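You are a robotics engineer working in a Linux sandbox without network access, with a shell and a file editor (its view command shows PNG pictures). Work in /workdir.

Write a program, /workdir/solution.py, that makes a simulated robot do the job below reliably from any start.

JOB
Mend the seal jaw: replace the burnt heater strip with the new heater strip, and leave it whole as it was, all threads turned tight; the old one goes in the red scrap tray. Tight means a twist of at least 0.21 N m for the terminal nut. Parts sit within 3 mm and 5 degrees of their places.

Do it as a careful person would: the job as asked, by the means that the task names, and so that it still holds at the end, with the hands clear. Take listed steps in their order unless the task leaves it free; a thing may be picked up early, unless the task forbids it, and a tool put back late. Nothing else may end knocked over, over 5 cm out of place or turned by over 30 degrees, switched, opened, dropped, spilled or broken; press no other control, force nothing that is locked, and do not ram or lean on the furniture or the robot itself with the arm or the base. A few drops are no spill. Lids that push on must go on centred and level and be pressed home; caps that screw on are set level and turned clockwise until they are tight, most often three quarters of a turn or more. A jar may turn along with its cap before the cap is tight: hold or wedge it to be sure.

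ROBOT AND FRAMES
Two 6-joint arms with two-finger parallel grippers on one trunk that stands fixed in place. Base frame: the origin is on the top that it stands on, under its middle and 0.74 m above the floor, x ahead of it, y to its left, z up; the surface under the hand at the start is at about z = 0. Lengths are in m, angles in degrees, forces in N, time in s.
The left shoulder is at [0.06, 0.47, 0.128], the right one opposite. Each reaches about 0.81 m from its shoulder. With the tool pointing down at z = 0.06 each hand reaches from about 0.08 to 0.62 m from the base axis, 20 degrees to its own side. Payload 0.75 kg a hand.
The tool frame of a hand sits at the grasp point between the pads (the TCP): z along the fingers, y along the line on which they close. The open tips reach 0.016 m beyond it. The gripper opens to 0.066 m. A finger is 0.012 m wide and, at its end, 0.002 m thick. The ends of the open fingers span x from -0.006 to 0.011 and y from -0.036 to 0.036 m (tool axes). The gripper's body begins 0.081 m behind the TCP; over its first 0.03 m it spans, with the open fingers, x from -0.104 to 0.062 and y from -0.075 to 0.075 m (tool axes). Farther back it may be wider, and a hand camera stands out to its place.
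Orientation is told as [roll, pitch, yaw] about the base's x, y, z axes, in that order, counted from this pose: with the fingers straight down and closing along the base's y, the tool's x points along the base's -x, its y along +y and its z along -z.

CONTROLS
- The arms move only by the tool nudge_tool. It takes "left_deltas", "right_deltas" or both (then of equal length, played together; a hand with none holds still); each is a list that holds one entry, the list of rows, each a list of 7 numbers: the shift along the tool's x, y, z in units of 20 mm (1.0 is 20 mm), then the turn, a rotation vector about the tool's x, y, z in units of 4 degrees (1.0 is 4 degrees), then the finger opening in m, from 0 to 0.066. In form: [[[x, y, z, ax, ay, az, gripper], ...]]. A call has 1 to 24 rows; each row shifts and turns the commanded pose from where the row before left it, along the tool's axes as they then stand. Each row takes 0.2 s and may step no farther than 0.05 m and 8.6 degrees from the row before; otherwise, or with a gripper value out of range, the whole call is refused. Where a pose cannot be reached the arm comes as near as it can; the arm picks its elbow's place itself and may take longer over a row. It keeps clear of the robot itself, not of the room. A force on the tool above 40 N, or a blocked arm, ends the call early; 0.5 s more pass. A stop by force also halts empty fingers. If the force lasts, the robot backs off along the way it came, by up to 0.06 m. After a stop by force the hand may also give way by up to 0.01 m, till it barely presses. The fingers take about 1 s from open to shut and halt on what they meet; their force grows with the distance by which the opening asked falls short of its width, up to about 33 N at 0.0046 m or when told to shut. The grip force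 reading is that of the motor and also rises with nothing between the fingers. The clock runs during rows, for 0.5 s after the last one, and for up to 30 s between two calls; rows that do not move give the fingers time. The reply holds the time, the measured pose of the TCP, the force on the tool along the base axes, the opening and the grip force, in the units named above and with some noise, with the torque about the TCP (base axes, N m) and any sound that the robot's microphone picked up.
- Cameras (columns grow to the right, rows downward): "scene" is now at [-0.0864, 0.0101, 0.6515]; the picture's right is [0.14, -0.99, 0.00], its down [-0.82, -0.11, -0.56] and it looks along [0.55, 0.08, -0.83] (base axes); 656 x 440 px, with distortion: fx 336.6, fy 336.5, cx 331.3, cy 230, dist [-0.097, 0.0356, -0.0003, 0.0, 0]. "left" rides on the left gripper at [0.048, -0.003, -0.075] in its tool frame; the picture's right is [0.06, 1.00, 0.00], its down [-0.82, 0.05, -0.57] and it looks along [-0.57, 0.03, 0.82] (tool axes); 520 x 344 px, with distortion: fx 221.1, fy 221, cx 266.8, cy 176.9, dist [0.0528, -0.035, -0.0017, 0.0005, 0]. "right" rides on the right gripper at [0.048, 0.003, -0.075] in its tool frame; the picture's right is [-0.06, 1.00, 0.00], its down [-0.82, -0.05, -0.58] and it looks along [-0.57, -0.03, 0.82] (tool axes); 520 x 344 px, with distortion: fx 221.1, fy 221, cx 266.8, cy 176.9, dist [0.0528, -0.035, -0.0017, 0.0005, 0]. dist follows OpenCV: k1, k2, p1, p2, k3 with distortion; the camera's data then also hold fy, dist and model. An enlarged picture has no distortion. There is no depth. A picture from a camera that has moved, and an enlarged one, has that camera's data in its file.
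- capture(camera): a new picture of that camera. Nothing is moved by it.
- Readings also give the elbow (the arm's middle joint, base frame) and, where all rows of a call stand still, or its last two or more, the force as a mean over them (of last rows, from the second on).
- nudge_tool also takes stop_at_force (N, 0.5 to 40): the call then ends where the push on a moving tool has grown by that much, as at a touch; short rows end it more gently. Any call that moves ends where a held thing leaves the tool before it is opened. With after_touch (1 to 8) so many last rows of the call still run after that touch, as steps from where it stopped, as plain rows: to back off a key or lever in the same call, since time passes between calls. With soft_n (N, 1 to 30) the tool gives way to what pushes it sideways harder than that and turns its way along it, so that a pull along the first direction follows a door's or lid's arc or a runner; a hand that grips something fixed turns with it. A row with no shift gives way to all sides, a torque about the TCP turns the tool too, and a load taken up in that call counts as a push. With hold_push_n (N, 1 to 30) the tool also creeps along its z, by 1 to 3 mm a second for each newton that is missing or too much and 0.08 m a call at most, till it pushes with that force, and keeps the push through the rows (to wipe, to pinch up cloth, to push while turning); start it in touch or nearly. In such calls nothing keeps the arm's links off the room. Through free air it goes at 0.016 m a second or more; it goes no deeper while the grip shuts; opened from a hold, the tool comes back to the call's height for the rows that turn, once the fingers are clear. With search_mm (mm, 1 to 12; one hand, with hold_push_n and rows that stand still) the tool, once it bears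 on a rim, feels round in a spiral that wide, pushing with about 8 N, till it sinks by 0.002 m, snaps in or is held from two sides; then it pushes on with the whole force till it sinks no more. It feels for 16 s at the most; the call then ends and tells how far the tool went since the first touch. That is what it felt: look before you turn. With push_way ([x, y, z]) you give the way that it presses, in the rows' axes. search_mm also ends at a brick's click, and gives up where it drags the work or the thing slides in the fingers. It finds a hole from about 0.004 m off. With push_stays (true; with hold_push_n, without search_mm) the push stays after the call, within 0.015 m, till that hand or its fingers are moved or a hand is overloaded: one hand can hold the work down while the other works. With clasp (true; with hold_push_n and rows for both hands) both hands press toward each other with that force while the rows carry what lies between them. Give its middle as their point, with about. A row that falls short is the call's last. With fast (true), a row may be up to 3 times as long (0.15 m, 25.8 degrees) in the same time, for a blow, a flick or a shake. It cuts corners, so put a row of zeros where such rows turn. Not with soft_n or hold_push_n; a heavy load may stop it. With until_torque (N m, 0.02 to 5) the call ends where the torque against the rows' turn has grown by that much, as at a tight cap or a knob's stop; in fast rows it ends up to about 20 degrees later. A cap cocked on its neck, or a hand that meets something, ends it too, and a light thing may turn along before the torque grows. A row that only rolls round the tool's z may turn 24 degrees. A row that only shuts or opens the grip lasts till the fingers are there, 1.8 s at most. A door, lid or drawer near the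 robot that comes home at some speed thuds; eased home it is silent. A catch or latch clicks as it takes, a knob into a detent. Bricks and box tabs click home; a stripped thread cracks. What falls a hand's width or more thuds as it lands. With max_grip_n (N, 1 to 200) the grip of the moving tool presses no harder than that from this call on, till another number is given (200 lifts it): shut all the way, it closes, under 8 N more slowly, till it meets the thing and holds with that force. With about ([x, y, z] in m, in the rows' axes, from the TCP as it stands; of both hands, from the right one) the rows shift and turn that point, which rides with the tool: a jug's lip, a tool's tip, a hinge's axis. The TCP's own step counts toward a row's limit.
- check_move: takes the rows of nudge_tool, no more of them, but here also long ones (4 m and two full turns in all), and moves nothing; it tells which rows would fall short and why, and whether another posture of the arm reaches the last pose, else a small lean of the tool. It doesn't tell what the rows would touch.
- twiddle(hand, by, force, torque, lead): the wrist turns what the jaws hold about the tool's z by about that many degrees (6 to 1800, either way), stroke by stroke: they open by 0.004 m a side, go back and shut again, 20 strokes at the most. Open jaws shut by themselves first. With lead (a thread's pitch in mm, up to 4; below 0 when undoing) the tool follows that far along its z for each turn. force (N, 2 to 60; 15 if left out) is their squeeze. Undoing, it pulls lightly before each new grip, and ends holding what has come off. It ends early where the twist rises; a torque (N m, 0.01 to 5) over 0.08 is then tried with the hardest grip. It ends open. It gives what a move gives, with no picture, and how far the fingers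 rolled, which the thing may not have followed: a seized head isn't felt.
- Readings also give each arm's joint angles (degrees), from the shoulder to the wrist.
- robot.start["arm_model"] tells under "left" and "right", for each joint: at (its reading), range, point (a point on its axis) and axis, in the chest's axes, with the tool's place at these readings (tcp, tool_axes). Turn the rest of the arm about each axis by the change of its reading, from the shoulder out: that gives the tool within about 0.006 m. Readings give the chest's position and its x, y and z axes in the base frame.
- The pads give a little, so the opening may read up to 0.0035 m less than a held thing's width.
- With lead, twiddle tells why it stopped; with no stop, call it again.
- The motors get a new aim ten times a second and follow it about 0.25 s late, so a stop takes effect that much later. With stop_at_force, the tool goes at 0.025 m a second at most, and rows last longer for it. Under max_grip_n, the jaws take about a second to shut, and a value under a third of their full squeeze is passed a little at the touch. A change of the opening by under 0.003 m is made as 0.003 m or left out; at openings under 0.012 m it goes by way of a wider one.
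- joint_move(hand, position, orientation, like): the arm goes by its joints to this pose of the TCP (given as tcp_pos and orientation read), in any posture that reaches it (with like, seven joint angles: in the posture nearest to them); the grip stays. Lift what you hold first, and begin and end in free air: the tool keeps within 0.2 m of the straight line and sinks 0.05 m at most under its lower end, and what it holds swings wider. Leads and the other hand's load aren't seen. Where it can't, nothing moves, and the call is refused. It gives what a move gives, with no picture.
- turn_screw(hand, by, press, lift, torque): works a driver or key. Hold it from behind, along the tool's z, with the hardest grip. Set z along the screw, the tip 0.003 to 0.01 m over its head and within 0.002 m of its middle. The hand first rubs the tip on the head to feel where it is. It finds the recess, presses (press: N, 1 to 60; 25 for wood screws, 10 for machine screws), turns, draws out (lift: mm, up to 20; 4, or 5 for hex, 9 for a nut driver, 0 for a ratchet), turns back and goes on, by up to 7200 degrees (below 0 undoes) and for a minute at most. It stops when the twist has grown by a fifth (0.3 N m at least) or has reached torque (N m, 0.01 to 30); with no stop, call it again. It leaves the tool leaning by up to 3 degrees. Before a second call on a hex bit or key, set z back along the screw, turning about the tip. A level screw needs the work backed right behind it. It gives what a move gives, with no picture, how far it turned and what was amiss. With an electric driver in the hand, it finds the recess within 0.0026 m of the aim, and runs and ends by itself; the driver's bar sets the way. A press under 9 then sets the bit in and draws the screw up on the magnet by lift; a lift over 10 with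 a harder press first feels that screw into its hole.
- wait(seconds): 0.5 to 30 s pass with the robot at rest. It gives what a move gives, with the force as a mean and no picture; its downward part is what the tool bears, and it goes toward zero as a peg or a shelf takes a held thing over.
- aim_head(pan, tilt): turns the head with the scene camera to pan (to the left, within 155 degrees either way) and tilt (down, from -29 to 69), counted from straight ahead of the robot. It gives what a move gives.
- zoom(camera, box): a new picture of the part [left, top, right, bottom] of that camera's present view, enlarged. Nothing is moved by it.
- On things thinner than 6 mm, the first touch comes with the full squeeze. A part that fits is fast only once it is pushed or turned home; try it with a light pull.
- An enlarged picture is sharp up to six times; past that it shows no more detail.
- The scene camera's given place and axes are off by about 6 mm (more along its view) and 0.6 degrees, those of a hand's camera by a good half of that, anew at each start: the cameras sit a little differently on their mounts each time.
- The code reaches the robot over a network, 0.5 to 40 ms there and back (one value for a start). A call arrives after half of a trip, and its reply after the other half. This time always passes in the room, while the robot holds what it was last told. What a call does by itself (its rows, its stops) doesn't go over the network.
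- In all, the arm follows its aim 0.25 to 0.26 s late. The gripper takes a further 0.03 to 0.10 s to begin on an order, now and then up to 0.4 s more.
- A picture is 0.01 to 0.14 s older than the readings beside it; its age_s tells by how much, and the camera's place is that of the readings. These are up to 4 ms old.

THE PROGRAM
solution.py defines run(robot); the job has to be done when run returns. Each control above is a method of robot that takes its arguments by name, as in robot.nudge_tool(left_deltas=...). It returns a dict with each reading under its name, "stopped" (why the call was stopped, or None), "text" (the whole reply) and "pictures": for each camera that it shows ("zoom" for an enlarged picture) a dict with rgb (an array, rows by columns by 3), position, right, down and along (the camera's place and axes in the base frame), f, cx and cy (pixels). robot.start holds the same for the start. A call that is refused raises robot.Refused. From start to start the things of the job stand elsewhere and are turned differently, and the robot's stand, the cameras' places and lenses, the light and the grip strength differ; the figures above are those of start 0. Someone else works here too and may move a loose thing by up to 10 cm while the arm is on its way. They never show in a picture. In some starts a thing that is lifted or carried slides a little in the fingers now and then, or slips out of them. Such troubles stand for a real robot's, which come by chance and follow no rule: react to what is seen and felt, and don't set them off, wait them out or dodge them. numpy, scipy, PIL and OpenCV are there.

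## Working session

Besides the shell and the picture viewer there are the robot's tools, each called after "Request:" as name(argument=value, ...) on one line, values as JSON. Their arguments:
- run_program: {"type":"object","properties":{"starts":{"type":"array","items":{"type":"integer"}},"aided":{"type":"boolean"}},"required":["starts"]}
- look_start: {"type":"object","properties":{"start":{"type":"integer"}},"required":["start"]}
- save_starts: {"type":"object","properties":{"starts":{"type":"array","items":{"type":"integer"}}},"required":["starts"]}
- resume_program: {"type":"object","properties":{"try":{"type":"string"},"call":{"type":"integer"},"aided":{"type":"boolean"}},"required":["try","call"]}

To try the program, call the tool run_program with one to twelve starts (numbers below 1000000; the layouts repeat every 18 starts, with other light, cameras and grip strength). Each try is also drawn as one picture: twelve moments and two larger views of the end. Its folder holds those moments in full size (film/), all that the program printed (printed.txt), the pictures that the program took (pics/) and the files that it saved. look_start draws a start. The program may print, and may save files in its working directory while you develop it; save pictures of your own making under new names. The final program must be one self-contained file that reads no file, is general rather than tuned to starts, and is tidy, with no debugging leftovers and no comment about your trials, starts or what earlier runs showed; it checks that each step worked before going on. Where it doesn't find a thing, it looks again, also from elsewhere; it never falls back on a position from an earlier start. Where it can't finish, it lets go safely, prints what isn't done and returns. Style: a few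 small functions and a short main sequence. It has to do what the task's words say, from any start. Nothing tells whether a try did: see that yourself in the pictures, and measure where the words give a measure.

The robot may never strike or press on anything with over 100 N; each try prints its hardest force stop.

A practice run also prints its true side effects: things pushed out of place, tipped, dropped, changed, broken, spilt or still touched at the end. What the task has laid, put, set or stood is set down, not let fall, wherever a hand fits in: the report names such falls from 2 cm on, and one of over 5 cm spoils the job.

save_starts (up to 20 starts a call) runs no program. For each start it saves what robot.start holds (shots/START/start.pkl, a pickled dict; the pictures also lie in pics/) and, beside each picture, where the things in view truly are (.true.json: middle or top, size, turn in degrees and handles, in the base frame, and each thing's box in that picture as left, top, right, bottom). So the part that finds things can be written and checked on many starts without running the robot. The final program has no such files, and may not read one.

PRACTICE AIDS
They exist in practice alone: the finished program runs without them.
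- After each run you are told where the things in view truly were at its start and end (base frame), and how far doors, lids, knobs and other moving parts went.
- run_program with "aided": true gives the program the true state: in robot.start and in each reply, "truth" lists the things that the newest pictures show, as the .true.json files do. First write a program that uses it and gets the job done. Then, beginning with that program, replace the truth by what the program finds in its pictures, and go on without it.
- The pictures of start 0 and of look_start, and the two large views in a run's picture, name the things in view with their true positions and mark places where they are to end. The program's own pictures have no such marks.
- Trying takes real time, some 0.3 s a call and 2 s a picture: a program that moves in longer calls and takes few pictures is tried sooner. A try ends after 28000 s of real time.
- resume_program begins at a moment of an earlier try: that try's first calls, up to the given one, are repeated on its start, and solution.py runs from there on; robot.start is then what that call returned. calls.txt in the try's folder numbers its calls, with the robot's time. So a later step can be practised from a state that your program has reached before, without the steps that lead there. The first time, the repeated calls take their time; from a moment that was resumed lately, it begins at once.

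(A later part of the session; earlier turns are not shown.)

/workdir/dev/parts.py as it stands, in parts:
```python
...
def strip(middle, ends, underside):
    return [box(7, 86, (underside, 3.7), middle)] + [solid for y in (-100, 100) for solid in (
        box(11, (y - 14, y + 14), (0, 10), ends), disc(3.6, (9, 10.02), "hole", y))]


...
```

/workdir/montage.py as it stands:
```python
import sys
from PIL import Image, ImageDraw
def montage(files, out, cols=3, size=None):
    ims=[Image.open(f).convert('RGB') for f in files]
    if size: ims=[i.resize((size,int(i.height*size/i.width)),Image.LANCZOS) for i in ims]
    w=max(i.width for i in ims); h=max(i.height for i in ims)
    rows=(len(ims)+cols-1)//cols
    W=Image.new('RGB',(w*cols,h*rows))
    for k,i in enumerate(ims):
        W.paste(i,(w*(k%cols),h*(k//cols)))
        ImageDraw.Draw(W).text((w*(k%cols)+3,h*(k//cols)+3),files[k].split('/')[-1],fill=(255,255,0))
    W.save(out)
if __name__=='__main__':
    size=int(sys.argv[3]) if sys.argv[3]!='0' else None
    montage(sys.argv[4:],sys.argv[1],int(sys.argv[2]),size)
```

```bash
cd /workdir; for s in 0 3 4 12 15 16; do echo "#### $s"; grep -E "^(TROUBLE|SLIP|!!|fetch|down|seated|found|   hung|   search|   straight)" runs/028_start$s/notes.txt | cut -c1-220; done
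```

```text
#### 0
down new strip [250. -30.   0.] -0.0 [-0.36 -1.18 -3.5  -0.34  0.14 -0.16] 13.299999999999999
fetch left nut left [ -0.  -0. -90.]
down left nut [150. 270.   0.] -0.0 [-1.42  0.72 -3.11  0.2   0.08 -0.08] 28.9
fetch left bush left [ -0.  -0. -90.]
down left bush [245. 135.   0.] -0.0 [-1.03  1.26 -3.15 -0.01  0.01  0.2 ] 16.1
fetch right nut right [ 4.71  4.71 89.91]
down right nut [ 220. -190.    0.] -0.0 [-0.57 -0.41 -2.04 -0.12  0.07  0.12] 29.0
fetch right bush right [ 5.5   5.5  89.88]
down right bush [ 200. -245.    0.] -0.0 [-1.38 -0.06 -2.02 -0.31  0.36 -0.02] 16.1
fetch frame left [ -3.14  -3.14 -89.96]
down frame [385. 310.   0.] -0.0 [ 0.55  0.45 -5.35  0.01  0.1   0.15] 43.2
fetch cover left [ -3.14  -3.14 -89.96]
down cover [460. 285.   0.] -0.0 [-1.15  0.49 -5.34 -0.09  0.28  0.01] 19.2
fetch burnt strip left [ -3.14  -3.14 -89.96]
down burnt strip [256.63 333.54   4.  ] -0.14298346785595584 [-0.69 -0.1  -1.15  0.25  0.22  0.11] 13.299999999999999
fetch new strip left [ -3.14  -3.14 -89.96]
seated [0. 0. 0. 0. 0. 0.]
fetch cover left [ -3.14  -3.14 -89.96]
seated [ 0.67 -0.95  0.13 -0.   -0.    0.  ]
fetch frame left [ -3.14  -3.14 -89.96]
seated [0. 0. 0. 0. 0. 0.]
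fetch right bush right [ 4.71  4.71 89.91]
   straight [ 0.66 -0.1   3.09  0.36 -0.04 -0.15]
seated [0. 0. 0. 0. 0. 0.]
fetch left bush left [ -0.  -0. -90.]
seated [0. 0. 0. 0. 0. 0.]
fetch right nut right [ 5.5   5.5  89.88]
TROUBLE 493 the right nut does not take its thread
down right nut [ 285. -190.    0.] -0.0 [-0.77 -0.4  -0.55 -0.16  0.07 -0.03] 27.0
fetch right nut right [ 5.5   5.5  89.88]
!! 557 ['time: 753.1', "right joints allow a turn about the tool's z of: [100.0, -240.0]", 'stopped in row 6 (right hand): the torque grew by the amount asked; the commanded pose is now the measured one']
fetch left nut left [ -0.  -0. -90.]
!! 624 ['time: 889.8', "left joints allow a turn about the tool's z of: [240.0, -100.0]", 'stopped in row 4 (left hand): the torque grew by the amount asked; the commanded pose is now the measured one']
#### 3
fetch left nut left [ -0.  -0. -90.]
!! 56 ['time: 121.1', "left joints allow a turn about the tool's z of: [320.0, -20.0]", 'stopped in row 4 (left hand): the held thing left the tool; the commanded pose is now the measured one']
SLIP left nut from [205.14   0.73  72.39] at [203.79   0.13  84.1 ] now [('terminal nut', [0.2, 0.0, 0.079], 59.0, 0), ('terminal nut', [0.2, -0.2, 0.073], -90.0, 0)]
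TROUBLE 61 the left nut is not in the fingers
found on jaw [-3.77  1.27 -4.17 -0.83 -0.74 -0.04]
fetch left nut right [ 0. -0. 90.]
down left nut [300. -75.   0.] -0.0 [ 0.72 -0.98 -1.19 -0.01  0.13 -0.09] 27.799999999999997
fetch left bush right [ 0. -0. 90.]
down left bush [ 295. -135.    0.] -0.0 [-0.77 -0.88 -3.8  -0.18  0.26  0.17] 16.0
fetch right nut right [ 0. -0. 90.]
down right nut [ 295. -305.    0.] -0.0 [-0.18 -0.65 -4.16 -0.23  0.1  -0.3 ] 28.8
fetch right bush right [ 0. -0. 90.]
down right bush [ 330. -260.    0.] -0.0 [-0.67  0.29 -3.62 -0.24  0.35 -0.11] 16.0
fetch frame right [ 0. -0. 90.]
down frame [ 385. -405.    0.] -0.0 [-0.84 -1.57 -5.02  0.    0.37 -0.01] 43.0
fetch cover right [ 0. -0. 90.]
down cover [ 370. -125.    0.] -0.0 [-2.02 -1.39 -4.67 -0.21  0.28  0.18] 19.2
fetch burnt strip left [-12.56 -12.56 -89.36]
down burnt strip [314.99 180.72   4.  ] -1.499303584991651 [ 0.28  0.39 -2.19  0.03  0.38  0.12] 13.2
fetch new strip right [ 0. -0. 90.]
seated [ 0.  0.  0.  0.  0. -0.]
fetch cover right [ 0. -0. 90.]
seated [-0.49  0.91 -0.09 -0.01  0.    0.08]
fetch frame right [ 0. -0. 90.]
   straight [ 0.94  1.32  2.61  0.49 -0.31 -0.12]
seated [ 0.  0.  0.  0.  0. -0.]
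fetch right bush right [ 0. -0. 90.]
seated [0. 0. 0. 0. 0. 0.]
fetch left bush right [ 0. -0. 90.]
seated [0. 0. 0. 0. 0. 0.]
fetch right nut right [ 0. -0. 90.]
!! 560 ['time: 700.3', "right joints allow a turn about the tool's z of: [110.0, -230.0]", 'stopped in row 5 (right hand): the torque grew by the amount asked; the commanded pose is now the measured one']
fetch left nut right [ 0. -0. 90.]
!! 620 ['time: 819.1', "right joints allow a turn about the tool's z of: [90.0, -250.0]", 'stopped in row 5 (right hand): the torque grew by the amount asked; the commanded pose is now the measured one']
#### 4
fetch left nut left [ -0.  -0. -90.]
down left nut [250. 165.   0.] -0.0 [-1.25  0.49 -3.07  0.12  0.01 -0.27] 29.1
fetch left bush left [ -0.  -0. -90.]
down left bush [230. 220.   0.] -0.0 [-1.03  0.52 -3.15  0.07  0.07  0.17] 16.1
fetch right nut right [ 0. -0. 90.]
down right nut [ 315. -245.    0.] -0.0 [-1.05 -0.37 -3.13 -0.22  0.3   0.13] 29.1
fetch right bush right [ 0. -0. 90.]
down right bush [ 250. -265.    0.] -0.0 [-0.77 -0.44 -2.22 -0.25  0.04  0.1 ] 16.1
fetch frame right [ 0. -0. 90.]
down frame [350. -80.   0.] -0.0 [-0.46  0.03 -3.8  -0.09  0.17  0.16] 43.1
fetch cover right [ 0. -0. 90.]
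down cover [ 150. -160.    0.] -0.0 [-0.63 -0.41 -3.3  -0.2   0.07 -0.06] 19.2
fetch burnt strip left [ -0.  -0. -90.]
down burnt strip [360.31 225.73   4.  ] -0.5833640908553335 [-0.8   0.36 -4.81  0.19  0.26 -0.06] 13.299999999999999
fetch new strip right [ 0. -0. 90.]
seated [ 0.  0.  0.  0.  0. -0.]
fetch cover right [ 0. -0. 90.]
seated [ 1.31  1.2   0.1   0.02 -0.    0.04]
fetch cover right [ 0. -0. 90.]
seated [ 0.6   0.38  0.11  0.02 -0.    0.16]
fetch frame right [ 0. -0. 90.]
seated [ 0.  0.  0.  0.  0. -0.]
fetch right bush right [ 0. -0. 90.]
   straight [ 0.72 -0.02  4.32  0.48 -0.39  0.13]
!! 462 ['time: 546.8', "right joints allow a turn about the tool's z of: [200.0, -140.0]", 'the right tool went since the first touch: [-0.0021, -0.0013, -0.0203]', 'stopped in row 1 (right hand): it sank and bears again
   search [ -1.15  -0.96 -15.99   0.69  -0.47   0.07]
seated [0. 0. 0. 0. 0. 0.]
fetch left bush left [ -0.  -0. -90.]
seated [0. 0. 0. 0. 0. 0.]
fetch right nut right [ 0. -0. 90.]
   straight [ 0.96  1.62  2.15  0.42 -0.42  0.06]
   search [-1.31 -2.05 -0.69  2.02 -0.07  1.79]
!! 549 ['time: 724.5', "right joints allow a turn about the tool's z of: [110.0, -230.0]", 'stopped in row 5 (right hand): the torque grew by the amount asked; the commanded pose is now the measured one']
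fetch left nut left [ -0.  -0. -90.]
!! 610 ['time: 854.0', "left joints allow a turn about the tool's z of: [190.0, -150.0]", 'stopped in row 7 (left hand): the torque grew by the amount asked; the commanded pose is now the measured one']
#### 12
fetch left nut left [ -0.  -0. -90.]
down left nut [195. 265.   0.] -0.0 [-1.16  0.82 -2.74  0.21  0.04  0.11] 28.9
fetch left bush left [ -0.  -0. -90.]
down left bush [290. 135.   0.] -0.0 [-0.75  0.33 -2.32  0.12  0.06  0.26] 16.299999999999997
fetch right nut right [ 0. -0. 90.]
down right nut [ 240. -170.    0.] -0.0 [ 0.05 -0.46 -2.93 -0.16  0.04 -0.14] 27.900000000000002
fetch right bush right [ 0. -0. 90.]
down right bush [ 230. -230.    0.] -0.0 [-0.31 -0.38 -2.36 -0.2   0.1  -0.11] 16.0
fetch frame left [ -0.  -0. -90.]
down frame [355.  25.   0.] -0.0 [-1.32 -0.09 -2.92 -0.13  0.1   0.06] 43.2
fetch cover left [ -0.  -0. -90.]
down cover [425. 400.   0.] -0.0 [-0.7  -0.68 -3.46  0.03  0.33  0.25] 19.0
fetch burnt strip left [ -0.  -0. -90.]
down burnt strip [303.02 333.65   4.  ] -0.3417528968229248 [ 0.03  0.14  0.11  0.02 -0.16  0.  ] 13.299999999999999
fetch new strip right [ 0. -0. 90.]
seated [0. 0. 0. 0. 0. 0.]
fetch cover left [ -0.  -0. -90.]
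   straight [-0.08 -0.51  3.91 -0.32 -0.1  -0.01]
   search [-4.74  3.05  0.48 -1.21 -0.83  0.15]
seated [-2.02  2.38 -0.26  0.03 -0.    0.02]
fetch cover left [ -0.  -0. -90.]
   straight [ 0.83 -1.25  3.75 -0.35 -0.13 -0.04]
   search [14.36  0.67  3.56 -0.97  0.28 -0.96]
seated [ 1.07 -0.62 -0.14  0.01  0.   -0.02]
fetch cover left [ -0.  -0. -90.]
seated [ 1.2  -0.84 -0.09  0.01  0.   -0.13]
fetch cover left [ -0.  -0. -90.]
seated [ 1.35 -0.03 -0.1   0.02 -0.   -0.01]
fetch cover left [ -0.  -0. -90.]
seated [ 1.04 -0.57 -0.1   0.01  0.   -0.15]
fetch cover left [ -0.  -0. -90.]
seated [ 1.18 -1.03 -0.1   0.01  0.   -0.02]
fetch frame left [ -0.  -0. -90.]
   hung [63.92 75.41]
   straight [ 0.62 -1.28  5.76 -0.66 -0.32 -0.05]
!! 584 ['time: 662.6', "left joints allow a turn about the tool's z of: [150.0, -190.0]", 'the left tool went since the first touch: [-0.0029, 0.0021, -0.0177]', 'stopped in row 1 (left hand): it sank and bears again, or
   search [ -2.3    0.36 -12.24   1.58  -0.01   0.11]
   straight [-1.05 -0.79 10.65 -0.71 -0.36  0.09]
seated [0. 0. 0. 0. 0. 0.]
fetch right bush right [ 0. -0. 90.]
TROUBLE 602 the right bush is not where it was
fetch right bush right [ 0. -0. 90.]
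seated [0. 0. 0. 0. 0. 0.]
fetch left bush left [ -0.  -0. -90.]
seated [0. 0. 0. 0. 0. 0.]
fetch right nut right [ 0. -0. 90.]
!! 715 ['time: 866.7', "right joints allow a turn about the tool's z of: [100.0, -250.0]", 'stopped in row 5 (right hand): the torque grew by the amount asked; the commanded pose is now the measured one']
fetch left nut left [ -0.  -0. -90.]
!! 781 ['time: 999.8', "left joints allow a turn about the tool's z of: [190.0, -150.0]", 'stopped in row 6 (left hand): the torque grew by the amount asked; the commanded pose is now the measured one']
#### 15
fetch left nut left [ -0.  -0. -90.]
down left nut [300. 165.   0.] -0.0 [ 0.91  2.   -2.69  0.26 -0.07  0.15] 28.8
fetch left bush left [ -0.  -0. -90.]
down left bush [245. 190.   0.] -0.0 [ 1.01  1.11 -2.77  0.23  0.06  0.18] 16.2
fetch right nut right [ 0. -0. 90.]
down right nut [ 365. -250.    0.] -0.0 [ 0.38 -1.17 -2.53 -0.06  0.02 -0.13] 29.2
fetch right bush right [ 0. -0. 90.]
down right bush [ 215. -245.    0.] -0.0 [-0.27  0.22 -2.42 -0.11  0.02  0.06] 16.2
fetch frame right [ 0. -0. 90.]
down frame [ 435. -200.    0.] -0.0 [-1.03  0.55 -3.22 -0.05  0.11 -0.02] 43.2
fetch cover right [ 0. -0. 90.]
down cover [200. -90.   0.] -0.0 [-0.55 -2.22 -3.53 -0.22  0.2   0.26] 19.099999999999998
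fetch burnt strip left [ -3.14  -3.14 -89.96]
TROUBLE 239 the burnt strip is not in the fingers
found on jaw [ 0.53 -0.33  1.9  -0.91  0.1   0.  ]
fetch burnt strip left [ -3.14  -3.14 -89.96]
down burnt strip [411.25 236.81   4.  ] -0.5151166750749213 [ 0.17 -0.31 -0.91  0.05 -0.04  0.2 ] 13.299999999999999
fetch new strip right [ 0. -0. 90.]
seated [0. 0. 0. 0. 0. 0.]
fetch cover right [ 0. -0. 90.]
seated [0.98 1.15 0.19 0.02 0.   0.02]
fetch cover right [ 0. -0. 90.]
seated [ 0.99  1.4   0.2   0.02 -0.    0.03]
fetch cover right [ 0. -0. 90.]
   straight [ 0.74  1.98  2.28  0.39 -0.23  0.1 ]
seated [ 0.94  0.63  0.15  0.02 -0.   -0.09]
fetch cover right [ 0. -0. 90.]
seated [1.5  2.16 0.18 0.03 0.   0.1 ]
fetch cover right [ 0. -0. 90.]
seated [1.09 1.31 0.15 0.02 0.   0.06]
fetch cover right [ 0. -0. 90.]
seated [ 0.64 -0.3   0.11  0.01  0.   -0.01]
fetch frame right [ 0. -0. 90.]
   straight [ 1.17  2.04  5.81  0.77 -0.5  -0.  ]
!! 655 ['time: 701.5', "right joints allow a turn about the tool's z of: [200.0, -140.0]", 'the right tool went since the first touch: [-0.0026, -0.0018, -0.0194]', 'stopped in row 1 (right hand): it sank and bears again
   search [ -1.08   0.62 -13.59  -1.21  -0.37   0.22]
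   straight [-0.23  0.45  1.53  0.4  -0.07  0.33]
seated [0. 0. 0. 0. 0. 0.]
fetch right bush right [ 0. -0. 90.]
seated [0. 0. 0. 0. 0. 0.]
fetch left bush left [ -0.  -0. -90.]
seated [0. 0. 0. 0. 0. 0.]
fetch right nut right [ 0. -0. 90.]
   straight [ 0.36  1.14  2.22  0.41 -0.31 -0.03]
!! 743 ['time: 808.4', "right joints allow a turn about the tool's z of: [210.0, -140.0]", 'the right tool went since the first touch: [-0.0023, -0.0024, -0.0025]', 'stopped in row 1 (right hand): it sank and bears again
   search [-1.34 -1.   -0.09  1.02  0.06  0.48]
!! 773 ['time: 893.3', "right joints allow a turn about the tool's z of: [170.0, -180.0]", 'stopped in row 3 (right hand): the torque grew by the amount asked; the commanded pose is now the measured one']
fetch left nut left [ -0.  -0. -90.]
!! 835 ['time: 1019.8', "left joints allow a turn about the tool's z of: [190.0, -150.0]", 'stopped in row 6 (left hand): the torque grew by the amount asked; the commanded pose is now the measured one']
#### 16
fetch left nut right [ 0. -0. 90.]
down left nut [ 345. -110.    0.] -0.0 [ 0.02 -1.82 -3.95 -0.39  0.33 -0.04] 29.0
fetch left bush left [ -0.  -0. -90.]
down left bush [250. 110.   0.] -0.0 [-0.5   0.72 -2.99  0.08  0.1  -0.05] 16.1
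fetch right nut right [ 0. -0. 90.]
down right nut [ 325. -375.    0.] -0.0 [-0.94 -0.53 -3.18 -0.06  0.24  0.08] 28.9
fetch right bush right [ 0. -0. 90.]
down right bush [ 335. -250.    0.] -0.0 [ 0.43 -0.46 -2.9  -0.24  0.08 -0.09] 16.1
fetch frame right [ 0. -0. 90.]
down frame [ 415. -135.    0.] -0.0 [-0.5  -0.49 -4.41 -0.08  0.07  0.04] 43.1
fetch cover right [ 0. -0. 90.]
down cover [ 150. -180.    0.] -0.0 [-0.07 -0.07 -3.19 -0.27  0.06  0.19] 19.2
fetch burnt strip left [ -9.42  -9.42 -89.64]
down burnt strip [358.91 182.26   4.  ] 1.0157143544530527 [-1.09  0.21 -0.88  0.18  0.3  -0.03] 13.2
fetch new strip right [ 0. -0. 90.]
TROUBLE 283 the new strip is not where it was
fetch new strip right [ 0. -0. 90.]
seated [ 0.  0.  0.  0.  0. -0.]
fetch cover right [ 0. -0. 90.]
seated [-0.05  0.59  0.09  0.    0.    0.08]
fetch frame right [ 0. -0. 90.]
seated [ 0.  0.  0.  0.  0. -0.]
fetch right bush right [ 0. -0. 90.]
seated [0. 0. 0. 0. 0. 0.]
fetch left bush left [ -0.  -0. -90.]
seated [0. 0. 0. 0. 0. 0.]
fetch right nut right [ 0. -0. 90.]
!! 496 ['time: 668.7', "right joints allow a turn about the tool's z of: [130.0, -210.0]", 'stopped in row 6 (right hand): the torque grew by the amount asked; the commanded pose is now the measured one']
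fetch left nut right [ 0. -0. 90.]
!! 558 ['time: 793.7', "right joints allow a turn about the tool's z of: [120.0, -220.0]", 'stopped in row 5 (right hand): the torque grew by the amount asked; the commanded pose is now the measured one']
```

View /workdir/runs/028_start0/film.png

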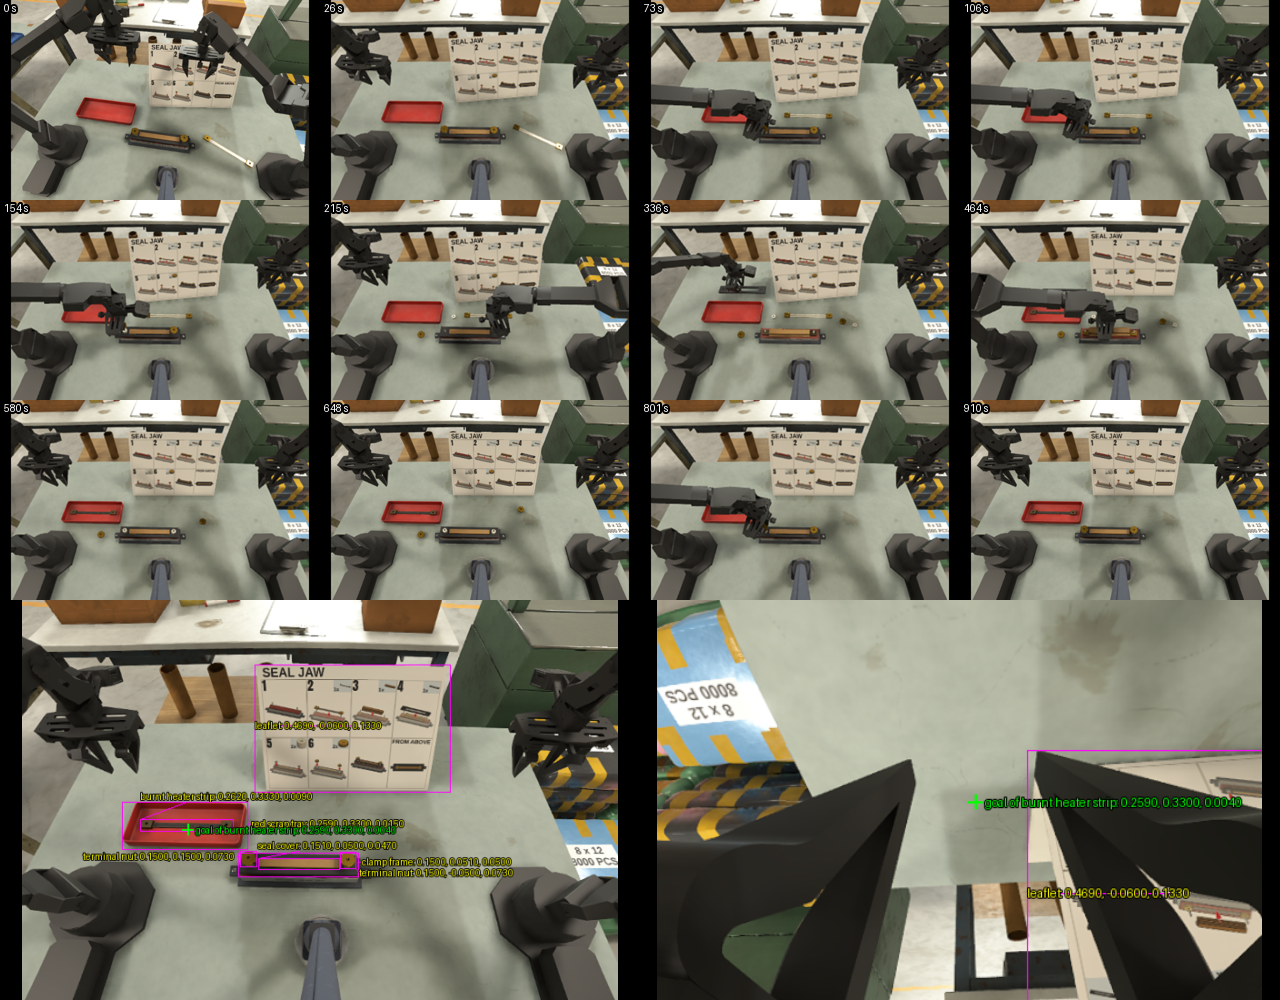

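```bash
cd /workdir; ls runs/028_start0/film/ runs/028_start0 | head -40; ls runs/028_start0/pics | grep scene; grep -E "^==" runs/028_start0/notes.txt | cut -c1-90; python3 montage.py pics/m.png 3 650 $(ls runs/028_start0/film/*.png | sed -n '2p;5p;6p;7p;8p;9p')
```

```text
runs/028_start0:
calls.txt
film
film.png
fit0013_1.jpg
fit0016_2.jpg
fit0017_3.jpg
fit0021_4.jpg
fit0025_5.jpg
fit0035_6.jpg
fit0035_7.jpg
fit0041_8.jpg
fit0045_9.jpg
fit0048_0.jpg
fit0088_1.jpg
fit0088_2.jpg
fit0093_3.jpg
fit0096_4.jpg
fit0099_5.jpg
fit0105_6.jpg
fit0105_7.jpg
fit0110_8.jpg
fit0114_9.jpg
fit0117_0.jpg
fit0156_1.jpg
fit0156_2.jpg
fit0161_3.jpg
fit0164_4.jpg
fit0167_5.jpg
fit0174_6.jpg
fit0174_7.jpg
fit0179_8.jpg
fit0184_9.jpg
fit0188_0.jpg
fit0194_1.jpg
fit0194_2.jpg
fit0198_3.jpg
fit0198_4.jpg
fit0202_5.jpg
fit0202_6.jpg
000_scene.json
000_scene.png
014_scene.json
014_scene.png
018_scene.json
018_scene.png
555_scene.json
555_scene.png
== 10 t=10.0 prepare  []
== 17 t=18.1 survey  []
== 41 t=50.1 bring_near new strip [('new heater strip', [0.253, -0.031, 0.005], -90.0, 0)]
== 93 t=162.1 take_off left nut [('terminal nut', [0.15, 0.269, 0.008], -110.0, 0), ('term
== 110 t=179.0 take_off left bush [('ceramic bush', [0.243, 0.132, 0.006], -90.0, 0), ('ce
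== 161 t=286.7 take_off right nut [('terminal nut', [0.15, 0.269, 0.008], -110.0, 0), ('te
== 179 t=305.9 take_off right bush [('ceramic bush', [0.243, 0.132, 0.006], -90.0, 0), ('c
== 217 t=341.4 take_off frame [('clamp frame', [0.387, 0.309, 0.004], -90.0, 0)]
== 239 t=364.2 take_off cover [('seal cover', [0.462, 0.282, 0.011], -90.0, 0)]
== 290 t=403.1 scrap burnt strip [('new heater strip', [0.253, -0.031, 0.005], -90.0, 0), 
== 331 t=441.1 put_on new strip [('new heater strip', [0.15, 0.05, 0.041], -90.0, 0), ('bu
== 366 t=471.5 put_on cover [('seal cover', [0.151, 0.049, 0.047], -90.0, 0)]
== 402 t=506.0 put_on frame [('clamp frame', [0.15, 0.051, 0.05], -90.0, 0)]
== 430 t=542.9 put_on right bush [('ceramic bush', [0.149, -0.05, 0.06], -90.0, 0)]
== 455 t=575.0 put_on left bush [('ceramic bush', [0.15, 0.151, 0.06], -90.0, 0), ('cerami
== 574 t=775.7 put_on right nut [('terminal nut', [0.15, 0.269, 0.008], -110.0, 0), ('term
== 637 t=906.7 put_on left nut [('terminal nut', [0.15, 0.15, 0.073], 26.0, 0), ('terminal
== 638 t=909.6 clear_hands  []
```

View /workdir/pics/m.png

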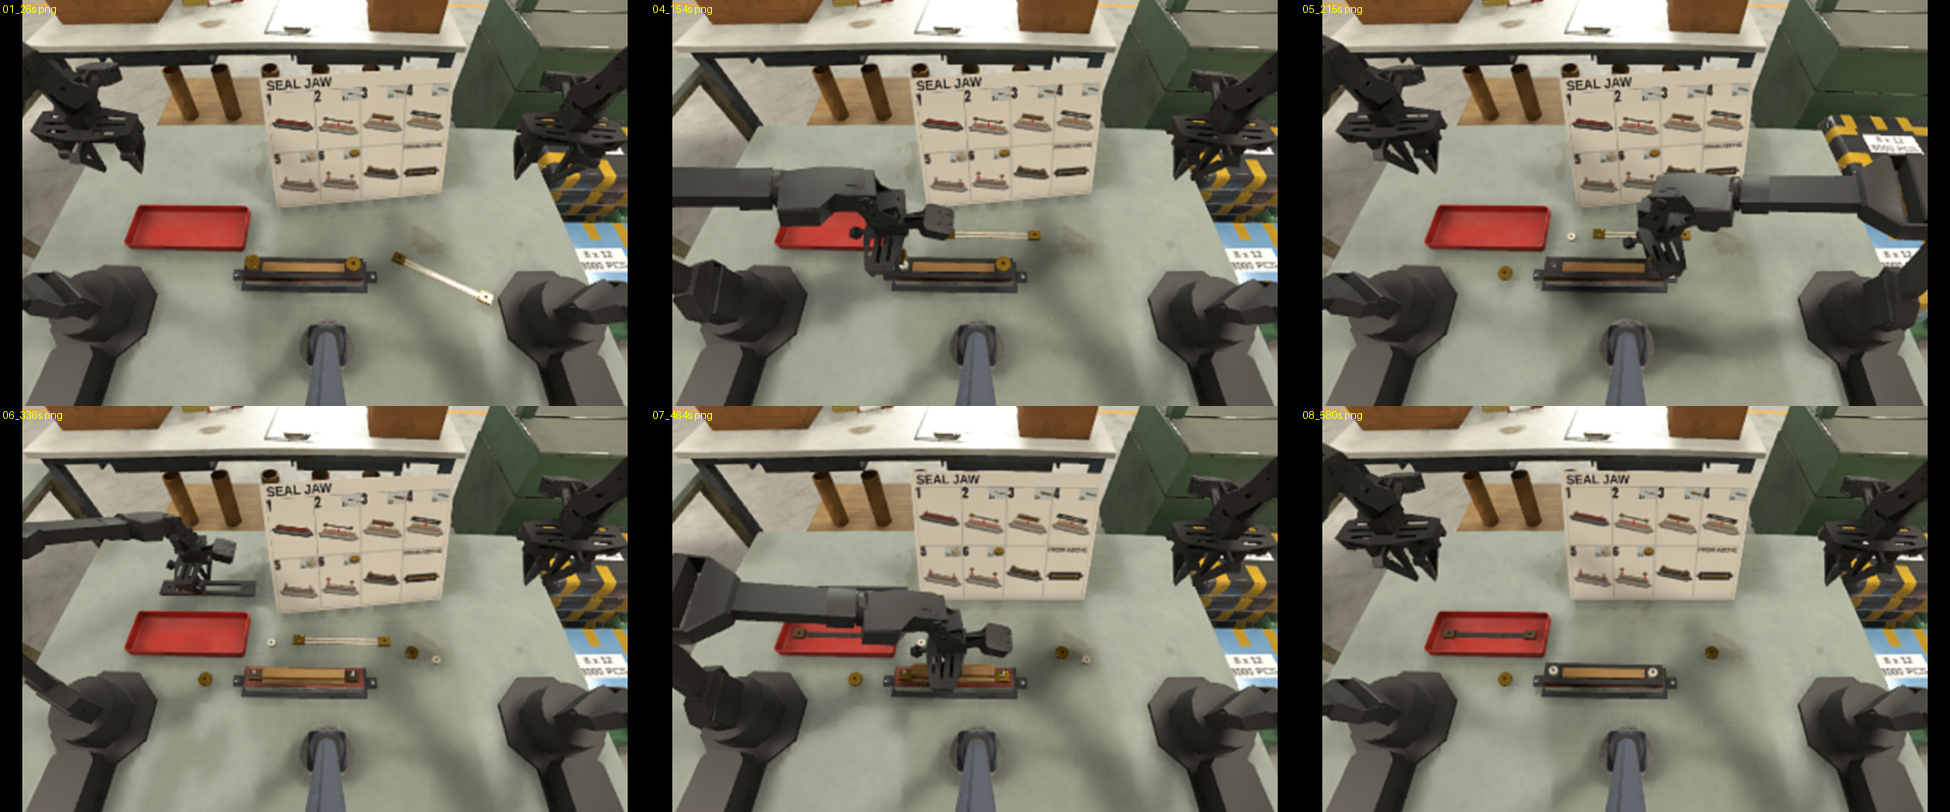

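```bash
cd /workdir; ls runs/028_start0/film; sed -n '/^== 455/,/^== 574/p' runs/028_start0/notes.txt | cut -c1-200
```

```text
00_0s.png
01_26s.png
02_73s.png
03_106s.png
04_154s.png
05_215s.png
06_336s.png
07_464s.png
08_580s.png
09_648s.png
10_801s.png
11_910s.png
== 455 t=575.0 put_on left bush [('ceramic bush', [0.15, 0.151, 0.06], -90.0, 0), ('ceramic bush', [0.149, -0.05, 0.06], -90.0, 0)]
fetch right nut right [ 5.5   5.5  89.88]
  [459] t=584.7 NUT share 0.98 x [ 0.8  -0.69 -0.43 -0.27  0.01 -0.  ] sd [0.29 0.38 0.69 1.23 1.23 0.86]
  [462] t=586.3 NUT share 0.97 x [-0.39 -0.15 -0.51 -0.75 -0.26  0.08] sd [0.27 0.37 0.5  1.13 1.16 0.84]
shut right nut 27.799999999999997 [-0.59 -0.31 18.6 ] [-0.1  0.   0.1]
lift [-1.14  0.1   1.2   0.16  0.11 -0.05] 27.799999999999997
  [469] t=595.4 NUT share 0.73 x [ 0.1   2.89  1.56 -0.11  0.02  0.  ] sd [0.15 0.44 0.52 0.48 0.2  0.01]
  [469] t=595.4 NUT share 0.82 x [ 0.14  4.04  0.41 -0.08  0.03  0.  ] sd [0.15 0.65 0.63 1.82 0.2  0.01]
  [471] t=595.4 BASE+STRIP+COVER+FRAME+B share 0.84 x [-0.12  0.45  0.49 -0.02 -0.36  0.01] sd [0.13 0.13 0.32 0.13 0.15 0.08]
held [-4.63 -0.4  18.18] [ 5.54 -5.41 89.88]
   feel [ 1.05  0.73 -0.58  0.21 -0.24 -0.03]
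pull free [ 0.48 -0.17  9.99  0.04 -0.08  0.15]
   feel [ 0.46  1.56  0.91  0.31 -0.13 -0.12]
pull free [ 0.39  0.13 10.38  0.04 -0.08  0.15]
   feel [ 1.42 -0.04 -0.24  0.01 -0.04 -0.02]
pull free [-0.02 -0.15 10.8   0.01  0.02  0.26]
TROUBLE 493 the right nut does not take its thread
lift [-0.39  0.16  0.66  0.   -0.    0.08] 27.0
  [497] t=637.4 NUT share 0.84 x [ 0.14  1.43  0.5  -0.05  0.03  0.  ] sd [0.14 0.36 0.45 0.48 0.2  0.01]
  [497] t=637.4 NUT share 0.83 x [ 0.11  1.96  0.02  0.7   0.03 -0.  ] sd [0.15 0.61 0.59 1.82 0.2  0.01]
down right nut [ 285. -190.    0.] -0.0 [-0.77 -0.4  -0.55 -0.16  0.07 -0.03] 27.0
  [502] t=642.2 NUT share 0.99 x [ 0.37 -1.1  -2.24 -0.72  0.11 -0.05] sd [0.28 0.41 0.66 1.19 1.21 0.6 ]
  [506] t=648.3 TRAY share 0.87 x [ 5.89 -4.34  5.65  0.34 -0.31 -0.34] sd [0.58 0.51 1.05 0.26 0.34 0.15]
  [507] t=648.3 BURNT share 0.69 x [ 8.98 -0.2   0.96  0.32  0.02 -0.19] sd [1.05 0.96 1.87 0.34 0.48 0.22]
  [508] t=648.3 NUT share 1.00 x [-0.24 -1.28 -0.79  0.04  0.07 -0.17] sd [1.31 0.68 2.19 0.49 0.49 2.33]
  [509] t=648.3 NUT share 1.00 x [ 2.99  1.11 -0.44 -0.03  0.03 -0.22] sd [0.87 0.98 2.23 0.49 0.49 2.31]
fetch right nut right [ 5.5   5.5  89.88]
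  [512] t=654.1 NUT share 0.97 x [-0.08 -0.03  0.35 -0.1   0.08 -0.03] sd [0.3  0.39 0.72 1.23 1.26 0.98]
  [515] t=655.7 NUT share 0.99 x [-0.32 -0.17 -0.33 -0.71  0.08  0.04] sd [0.28 0.36 0.5  1.13 1.19 0.94]
shut right nut 27.900000000000002 [ 0.1  -0.31 18.72] [ 0.22  0.78 -0.32]
lift [-0.53  0.46  0.44  0.15 -0.07  0.12] 27.900000000000002
  [521] t=663.7 NUT share 0.84 x [ 0.2   2.09  0.63 -0.1   0.03  0.  ] sd [0.15 0.36 0.48 0.48 0.2  0.01]
  [521] t=663.7 NUT share 0.87 x [ 0.17  2.7  -0.06 -0.04  0.03 -0.  ] sd [0.16 0.64 0.65 1.77 0.2  0.01]
  [523] t=663.7 BASE+STRIP+COVER+FRAME+B share 0.90 x [ 0.35  0.52 -0.47 -0.16 -0.24 -0.09] sd [0.19 0.17 0.43 0.17 0.18 0.08]
held [-1.99 -0.43 18.07] [ 5.55 -5.39 89.89]
   feel [ 0.15  0.81  0.06 -0.02 -0.2   0.19]
pull [ 0.57 -0.89  2.42 -0.48 -0.16  0.03]
back [ 0.47 -0.88  2.41 -0.19 -0.06  0.02]
stroke 1831 28.5 [ 1.51 -0.77 19.15] 0.11
stroke 1668 29.6 [ 1.5  -1.17 19.03] 0.06
stroke 1505 28.6 [ 1.58 -1.67 18.71] -0.01
stroke 1342 29.4 [ 1.33 -0.08 18.71] 0.06
stroke 1178 29.6 [ 1.51 -0.78 19.09] 0.04
stroke 1015 28.6 [ 1.78 -1.79 18.77] 0.1
stroke 852 29.6 [ 1.32 -0.49 19.49] 0.06
stroke 688 28.6 [ 1.77 -2.19 18.5 ] -0.02
stroke 525 29.5 [ 1.52 -0.61 18.88] 0.03
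stroke 362 28.6 [ 1.88 -2.11 18.59] 0.06
stroke 198 29.3 [ 1.14 -0.12 18.78] 0.09
stroke 35 28.3 [ 0.58  1.48 19.1 ] 0.1
!! 557 ['time: 753.1', "right joints allow a turn about the tool's z of: [100.0, -240.0]", 'stopped in row 6 (right hand): the torque grew by the amount asked; the commanded pose is now the measured o
stroke -53 28.2 [ 6.78  0.57 19.32] 0.05
twist 0.03 0.15 -13.305410031851427 28.299999999999997
twist 0.03 0.19 -9.900681992378864 28.2
twist 0.03 0.2 -5.8409145221828 28.1
twist 0.03 0.3 -2.4096859814134386 28.1
twist 0.03 0.37 1.4278647111360503 28.2
twist 0.03 0.35 5.730748558418096 28.2
twist 0.03 0.47 9.330090912587812 28.2
== 574 t=775.7 put_on right nut [('terminal nut', [0.15, 0.269, 0.008], -110.0, 0), ('terminal nut', [0.15, -0.05, 0.073], -3.0, 0)]
```

```bash
cd /workdir; cat > dev/t24.py <<'E'
import re,glob,numpy as np
np.set_printoptions(precision=2,suppress=True,linewidth=200)
def vec(l,k=0): return np.array(re.findall(r'\[([^\]]*)\]',l)[k].split(),float)
for f in sorted(glob.glob('/workdir/runs/028*/notes.txt')):
    print(f)
    for l in open(f):
        if l.startswith('fetch'): cur=l[6:].split('[')[0].strip(); out=[]
        if l.startswith('held'): out=['held',vec(l)]
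        if l.startswith('above'): out+=['above',vec(l)[:3]]
        if l.startswith(('   feel','   straight','   search')): out+=[l.split()[0],vec(l)[:3]]
        if l.startswith(('seated','pull')) and out: print('  ',cur.ljust(17),*out,l.split('[')[0],vec(l)[:2]); out=[]
E
python3 dev/t24.py | cut -c1-200
```

```text
/workdir/runs/028_start0/notes.txt
   new strip left    held [ 0.69 -0.   17.22] above [ 0.64 -0.32 -0.79] feel [-0.24 -1.05 -1.98] feel [-0.34 -1.65 -0.04] seated  [0. 0.]
   cover left        held [ 0.76 -0.08 29.35] above [ 0.39 -0.44  0.93] feel [ 0.22 -0.58 -2.18] feel [ 0.32 -1.33  0.78] seated  [ 0.67 -0.95]
   frame left        held [ 1.06 -0.   22.17] above [-0.36  0.11 -0.57] feel [-0.55 -0.43 -1.25] feel [-0.53 -0.52  0.38] seated  [0. 0.]
   right bush right  held [-0.91 -0.19 17.75] above [ 0.74 -0.24 -0.59] straight [ 0.66 -0.1   3.09] feel [-0.31  1.25 -0.81] feel [-1.05  1.89  0.47] seated  [0. 0.]
   left bush left    held [-0.97  0.03 17.33] above [0.09 0.5  0.15] feel [-0.33 -1.1  -0.56] feel [-0.24 -1.24 -0.58] seated  [0. 0.]
   right nut right   held [-4.63 -0.4  18.18] feel [ 1.05  0.73 -0.58] pull free  [ 0.48 -0.17]
   right nut right   feel [0.46 1.56 0.91] pull free  [0.39 0.13]
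   right nut right   feel [ 1.42 -0.04 -0.24] pull free  [-0.02 -0.15]
   right nut right   held [-1.99 -0.43 18.07] feel [0.15 0.81 0.06] pull  [ 0.57 -0.89]
   left nut left     held [-1.41  0.06 17.65] feel [-0.61 -0.17 -0.11] pull  [-0.05  1.77]
/workdir/runs/028_start12/notes.txt
   new strip right   held [ 0.57 -0.06 16.41] above [ 0.61 -0.18 -0.46] feel [ 0.66 -0.83 -3.58] feel [ 0.46 -0.65 -0.08] seated  [0. 0.]
   cover left        held [-0.32 -0.03 28.15] above [-0.07  0.73 -0.78] feel [-0.12 -0.28 -1.05] straight [-0.08 -0.51  3.91] feel [-0.08 -0.61  3.91] search [-4.74  3.05  0.48] seated  [-2.02  2.38]
   cover left        held [ 1.01 -0.06 27.31] above [-0.71 -0.13  0.16] feel [ 0.25  0.22 -1.75] feel [-0.31 -0.36  0.33] seated  [ 1.07 -0.62]
   cover left        held [ 0.52  0.02 27.26] above [-0.53  0.94 -1.15] feel [-0.16 -0.17 -2.22] feel [ 0.18 -0.4   0.84] seated  [ 1.2  -0.84]
   cover left        held [ 0.63  0.04 27.64] above [-0.23 -0.3  -0.1 ] feel [ 0.04  0.58 -1.83] feel [-0.02  0.17  0.3 ] seated  [ 1.35 -0.03]
   cover left        held [ 0.75  0.02 27.46] above [ 0.04 -0.36 -0.75] feel [ 0.01 -0.35 -2.21] feel [-0.15 -0.05  0.12] seated  [ 1.04 -0.57]
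   cover left        held [ 0.41  0.03 27.63] above [-0.2  -0.56 -0.55] feel [-0.24  0.06 -2.22] feel [ 0.1  -0.76  0.93] seated  [ 1.18 -1.03]
   frame left        held [ 0.96  0.01 16.78] above [ 0.32 -0.26  0.49] straight [ 0.62 -1.28  5.76] feel [ 0.71 -1.46  5.84] search [ -2.3    0.36 -12.24] straight [-1.05 -0.79 10.65] feel [-0.93  0.
   right bush right  held [-0.97 -0.03 18.54] above [ 0.1   0.1  -0.49] feel [ 0.23  0.46 -4.33] feel [ 0.46  1.24 -0.74] seated  [0. 0.]
   left bush left    held [ 0.5   0.1  18.37] above [-0.15  0.24  0.07] feel [-0.3   0.05 -0.87] feel [-0.35 -0.25 -1.25] seated  [0. 0.]
   right nut right   held [-1.13  0.06 18.19] feel [1.63 0.34 0.  ] pull  [ 0.41 -1.1 ]
   left nut left     held [ 0.75  0.03 17.29] feel [ 0.5   0.78 -0.18] pull  [-0.1   1.43]
/workdir/runs/028_start15/notes.txt
   new strip right   held [-0.04 -0.02 16.57] above [ 0.63  0.64 -0.77] feel [-1.11 -0.5  -5.87] feel [-1.51 -0.18  0.07] seated  [0. 0.]
   cover right       held [ 0.36  0.04 27.64] above [0.58 1.07 0.37] feel [-0.56 -0.65 -3.63] feel [0.35 0.94 0.58] seated  [0.98 1.15]
   cover right       held [ 0.08  0.02 27.88] above [ 0.29 -0.1  -0.59] feel [-0.14 -0.82 -1.69] feel [0.26 1.18 0.72] seated  [0.99 1.4 ]
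   cover right       held [-0.17  0.   27.05] above [-0.13  0.01 -0.73] feel [ 0.04  0.38 -2.13] straight [0.74 1.98 2.28] feel [-0.07  0.38  0.48] seated  [0.94 0.63]
   cover right       held [-0.21 -0.01 26.71] above [0.33 0.39 0.19] feel [-0.2   0.95 -2.7 ] feel [0.39 1.75 1.31] seated  [1.5  2.16]
   cover right       held [ 0.35 -0.04 28.22] above [0.16 1.06 1.75] feel [-0.8  -0.68 -3.44] feel [-0.2   0.81  1.28] seated  [1.09 1.31]
   cover right       held [ 0.35  0.01 27.55] above [-0.58 -0.19 -0.38] feel [-0.62 -1.94 -1.87] feel [-0.63 -0.84  0.35] seated  [ 0.64 -0.3 ]
   frame right       held [-0.25  0.04 17.55] above [0.49 0.56 1.28] straight [1.17 2.04 5.81] feel [1.17 1.94 5.91] search [ -1.08   0.62 -13.59] straight [-0.23  0.45  1.53] feel [-0.63 -0.05  0.23]
   right bush right  held [ 1.13 -0.03 18.26] above [-0.07  0.24  0.05] feel [-0.29 -0.07 -2.46] feel [-0.32 -0.46 -1.15] seated  [0. 0.]
   left bush left    held [-0.55  0.03 17.68] above [ 0.24 -0.57 -0.5 ] feel [ 0.42  0.3  -1.89] feel [ 0.42 -0.4  -1.17] seated  [0. 0.]
   right nut right   held [ 1.   -0.01 18.52] straight [0.36 1.14 2.22] feel [0.36 1.14 2.22] search [-1.34 -1.   -0.09] pull  [ 0.41 -0.61]
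   left nut left     held [ 0.59  0.   18.19] feel [ 1.07 -0.48 -0.6 ] pull  [0.18 0.77]
/workdir/runs/028_start16/notes.txt
   new strip right   held [ 0.24 -0.03 16.23] above [-0.4  -0.   -0.56] feel [ 0.38  0.31 -3.64] feel [-0.2   0.27 -0.11] seated  [0. 0.]
   cover right       held [-0.01  0.02 28.69] above [-0.67  1.04  0.2 ] feel [ 0.31 -1.05 -2.49] feel [0.75 0.33 0.11] seated  [-0.05  0.59]
   frame right       held [-0.58 -0.02 16.5 ] above [0.48 0.   0.03] feel [-0.14  0.2  -1.76] feel [-0.37 -0.02  0.44] seated  [0. 0.]
   right bush right  held [-0.42 -0.05 18.2 ] above [ 0.23  0.08 -0.25] feel [-0.29  0.35 -0.93] feel [ 0.03  0.19 -0.91] seated  [0. 0.]
   left bush left    held [-0.14  0.05 17.96] above [ 0.02 -0.22 -0.22] feel [ 0.3  -0.75 -2.01] feel [ 0.31 -0.18 -0.42] seated  [0. 0.]
   right nut right   held [-0.2  -0.04 19.08] feel [ 0.27  0.96 -0.24] pull  [ 0.14 -0.85]
   left nut right    held [-0.48 -0.06 17.39] feel [0.38 0.15 0.09] pull  [ 0.09 -0.1 ]
/workdir/runs/028_start3/notes.txt
   new strip right   held [ 0.45 -0.11 16.51] above [ 0.01 -1.06 -1.31] feel [ 0.3  -0.14 -2.74] feel [ 0.73 -0.19 -0.42] seated  [0. 0.]
   cover right       held [-0.14  0.04 28.08] above [ 0.08 -0.1  -0.02] feel [ 0.05 -0.68 -2.37] feel [1.04 0.89 0.09] seated  [-0.49  0.91]
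   frame right       held [ 0.17  0.04 17.6 ] above [ 0.87 -0.5  -1.09] feel [ 0.23  0.42 -1.91] straight [0.94 1.32 2.61] feel [ 0.73  0.55 -0.58] seated  [0. 0.]
   right bush right  held [-0.06 -0.08 17.84] above [ 0.43 -0.01 -0.19] feel [ 0.9   0.28 -1.19] feel [ 1.37  0.99 -0.5 ] seated  [0. 0.]
   left bush right   held [-0.74 -0.08 17.03] above [ 0.2  -1.1  -0.61] feel [ 1.32  0.45 -1.19] feel [ 1.37  0.29 -0.13] seated  [0. 0.]
   right nut right   held [ 0.16 -0.06 17.94] feel [ 1.02 -0.43 -0.08] pull  [ 0.17 -1.17]
   left nut right    held [ 0.2  -0.06 17.43] feel [1.34 0.54 0.01] pull  [ 0.18 -1.6 ]
/workdir/runs/028_start4/notes.txt
   new strip right   held [ 1.69 -0.09 16.25] above [-0.27 -0.28 -0.21] feel [-0.02 -0.2  -3.01] feel [ 0.2   0.09 -0.1 ] seated  [0. 0.]
   cover right       held [ 0.4   0.01 28.12] above [ 0.35  0.19 -0.75] feel [-0.61 -0.52 -3.12] feel [0.07 0.28 0.66] seated  [1.31 1.2 ]
   cover right       held [ 0.65 -0.06 27.81] above [0.06 0.54 0.31] feel [-0.5  -1.37 -2.84] feel [-0.21 -0.36  0.15] seated  [0.6  0.38]
   frame right       held [ 0.46 -0.06 16.6 ] above [-0.18  0.1  -0.83] feel [-1.03 -0.31 -1.22] feel [-0.91  0.    0.64] seated  [0. 0.]
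   right bush right  held [ 0.57 -0.02 18.61] above [ 0.54  0.17 -0.24] straight [ 0.72 -0.02  4.32] feel [0.9  0.38 4.31] search [ -1.15  -0.96 -15.99] feel [-0.22  0.42 -1.13] seated  [0. 0.]
   left bush left    held [ 1.13 -0.04 18.19] above [-0.56  0.32 -0.87] feel [-0.37  0.5  -3.25] feel [ 0.09 -0.3  -0.87] seated  [0. 0.]
   right nut right   held [ 0.77 -0.04 17.53] straight [0.96 1.62 2.15] feel [0.74 1.52 2.04] search [-1.31 -2.05 -0.69] pull  [ 0.3  -1.12]
   left nut left     held [ 1.46 -0.03 18.09] feel [ 0.99  0.37 -2.13] pull  [-0.24  1.11]
```

```bash
cd /workdir; cat dev/off.py; cat dev/t23.py | head -40; grep -h calibrate runs/028*/notes.txt
```

```text
import pickle,sys
for f in 'geo shapes parts vision arm job dbg'.split(): exec(open(f'/workdir/dev/{f}.py').read())
def mkview(d):
    v=View.__new__(View); v.__dict__.update(d); v.rgb=v.rgb.astype(np.float32); v.tones=tones(v.rgb); return v
def loadlog(*runs): return [e for r in runs for e in pickle.load(open(f'/workdir/runs/{r}/log.pkl','rb'))['log']]
def groups(e): return [[(globals()[n] if n!='?' else fingers(e['opening']),T) for n,T in g] for g in e['seen']]
def mkarm(k,side):
    class R: start=pickle.load(open(f'/workdir/shots/{k}/start.pkl','rb'))
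    return Arm(R,side)
exec(open('off.py').read())
import glob,os,collections
D=collections.defaultdict(list)
for r in sorted(glob.glob('../runs/025_*')):
    run=os.path.basename(r)
    for e in loadlog(run):
        names=[n for n,T in e['seen'][0]]
        if e['tag']=='scene': kind='scene'
        elif len(names)>1 or names==['BASE']: kind='jaw'
        else:
            T=e['seen'][0][0][1]; loc=(e['mount']@T)[:3,3]; 
            w=dict(STRIP=14,BURNT=14,COVER=19.4,FRAME=44,BUSH=17.6,NUT=29.7,TRAY=0)[names[0]]
            kind='held' if e['opening']<w+1 else 'loose'
        D[kind,'+'.join(n[:2] for n in names) if len(names)>1 else names[0]].append((round(e['share'],2),run[9:],e['call']))
for k,v in sorted(D.items()): v.sort(); print(k,len(v),'med',v[len(v)//2][0],' '.join(f'{a}({b}:{c})' for a,b,c in v[:8]))
calibrate left [-2.23  0.04  7.69  0.2   0.07 -0.16] 1.0
calibrate right [-0.05  1.76 -3.95  0.16  0.03 -0.29] 0.9870177775801767
calibrate left [-0.07  3.05 -1.19  0.1  -0.03 -0.04] 0.9038149030955784
calibrate right [ 6.67 -1.22 -6.64  0.14 -0.09 -0.1 ] 0.9456338054379001
calibrate left [0.88 1.43 1.01 0.02 0.08 0.06] 0.9679211923658264
calibrate right [-8.12 -0.12  3.13  0.04  0.   -0.09] 1.0
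calibrate left [-0.04  2.88 -1.21  0.07  0.04  0.  ] 0.9733329954281945
calibrate right [-1.35 -1.45  2.94  0.11  0.02 -0.22] 1.0
calibrate left [ 1.56 -1.17 -2.17 -0.12 -0.01  0.35] 0.9354636312928589
calibrate right [ 5.93 -4.77 -4.82  0.02 -0.03 -0.07] 1.0
calibrate left [ 1.29 -2.29 -1.25  0.18 -0.02 -0.1 ] 0.9749869737345724
calibrate right [ 7.22  2.57 -6.01  0.02  0.04 -0.16] 1.0
```

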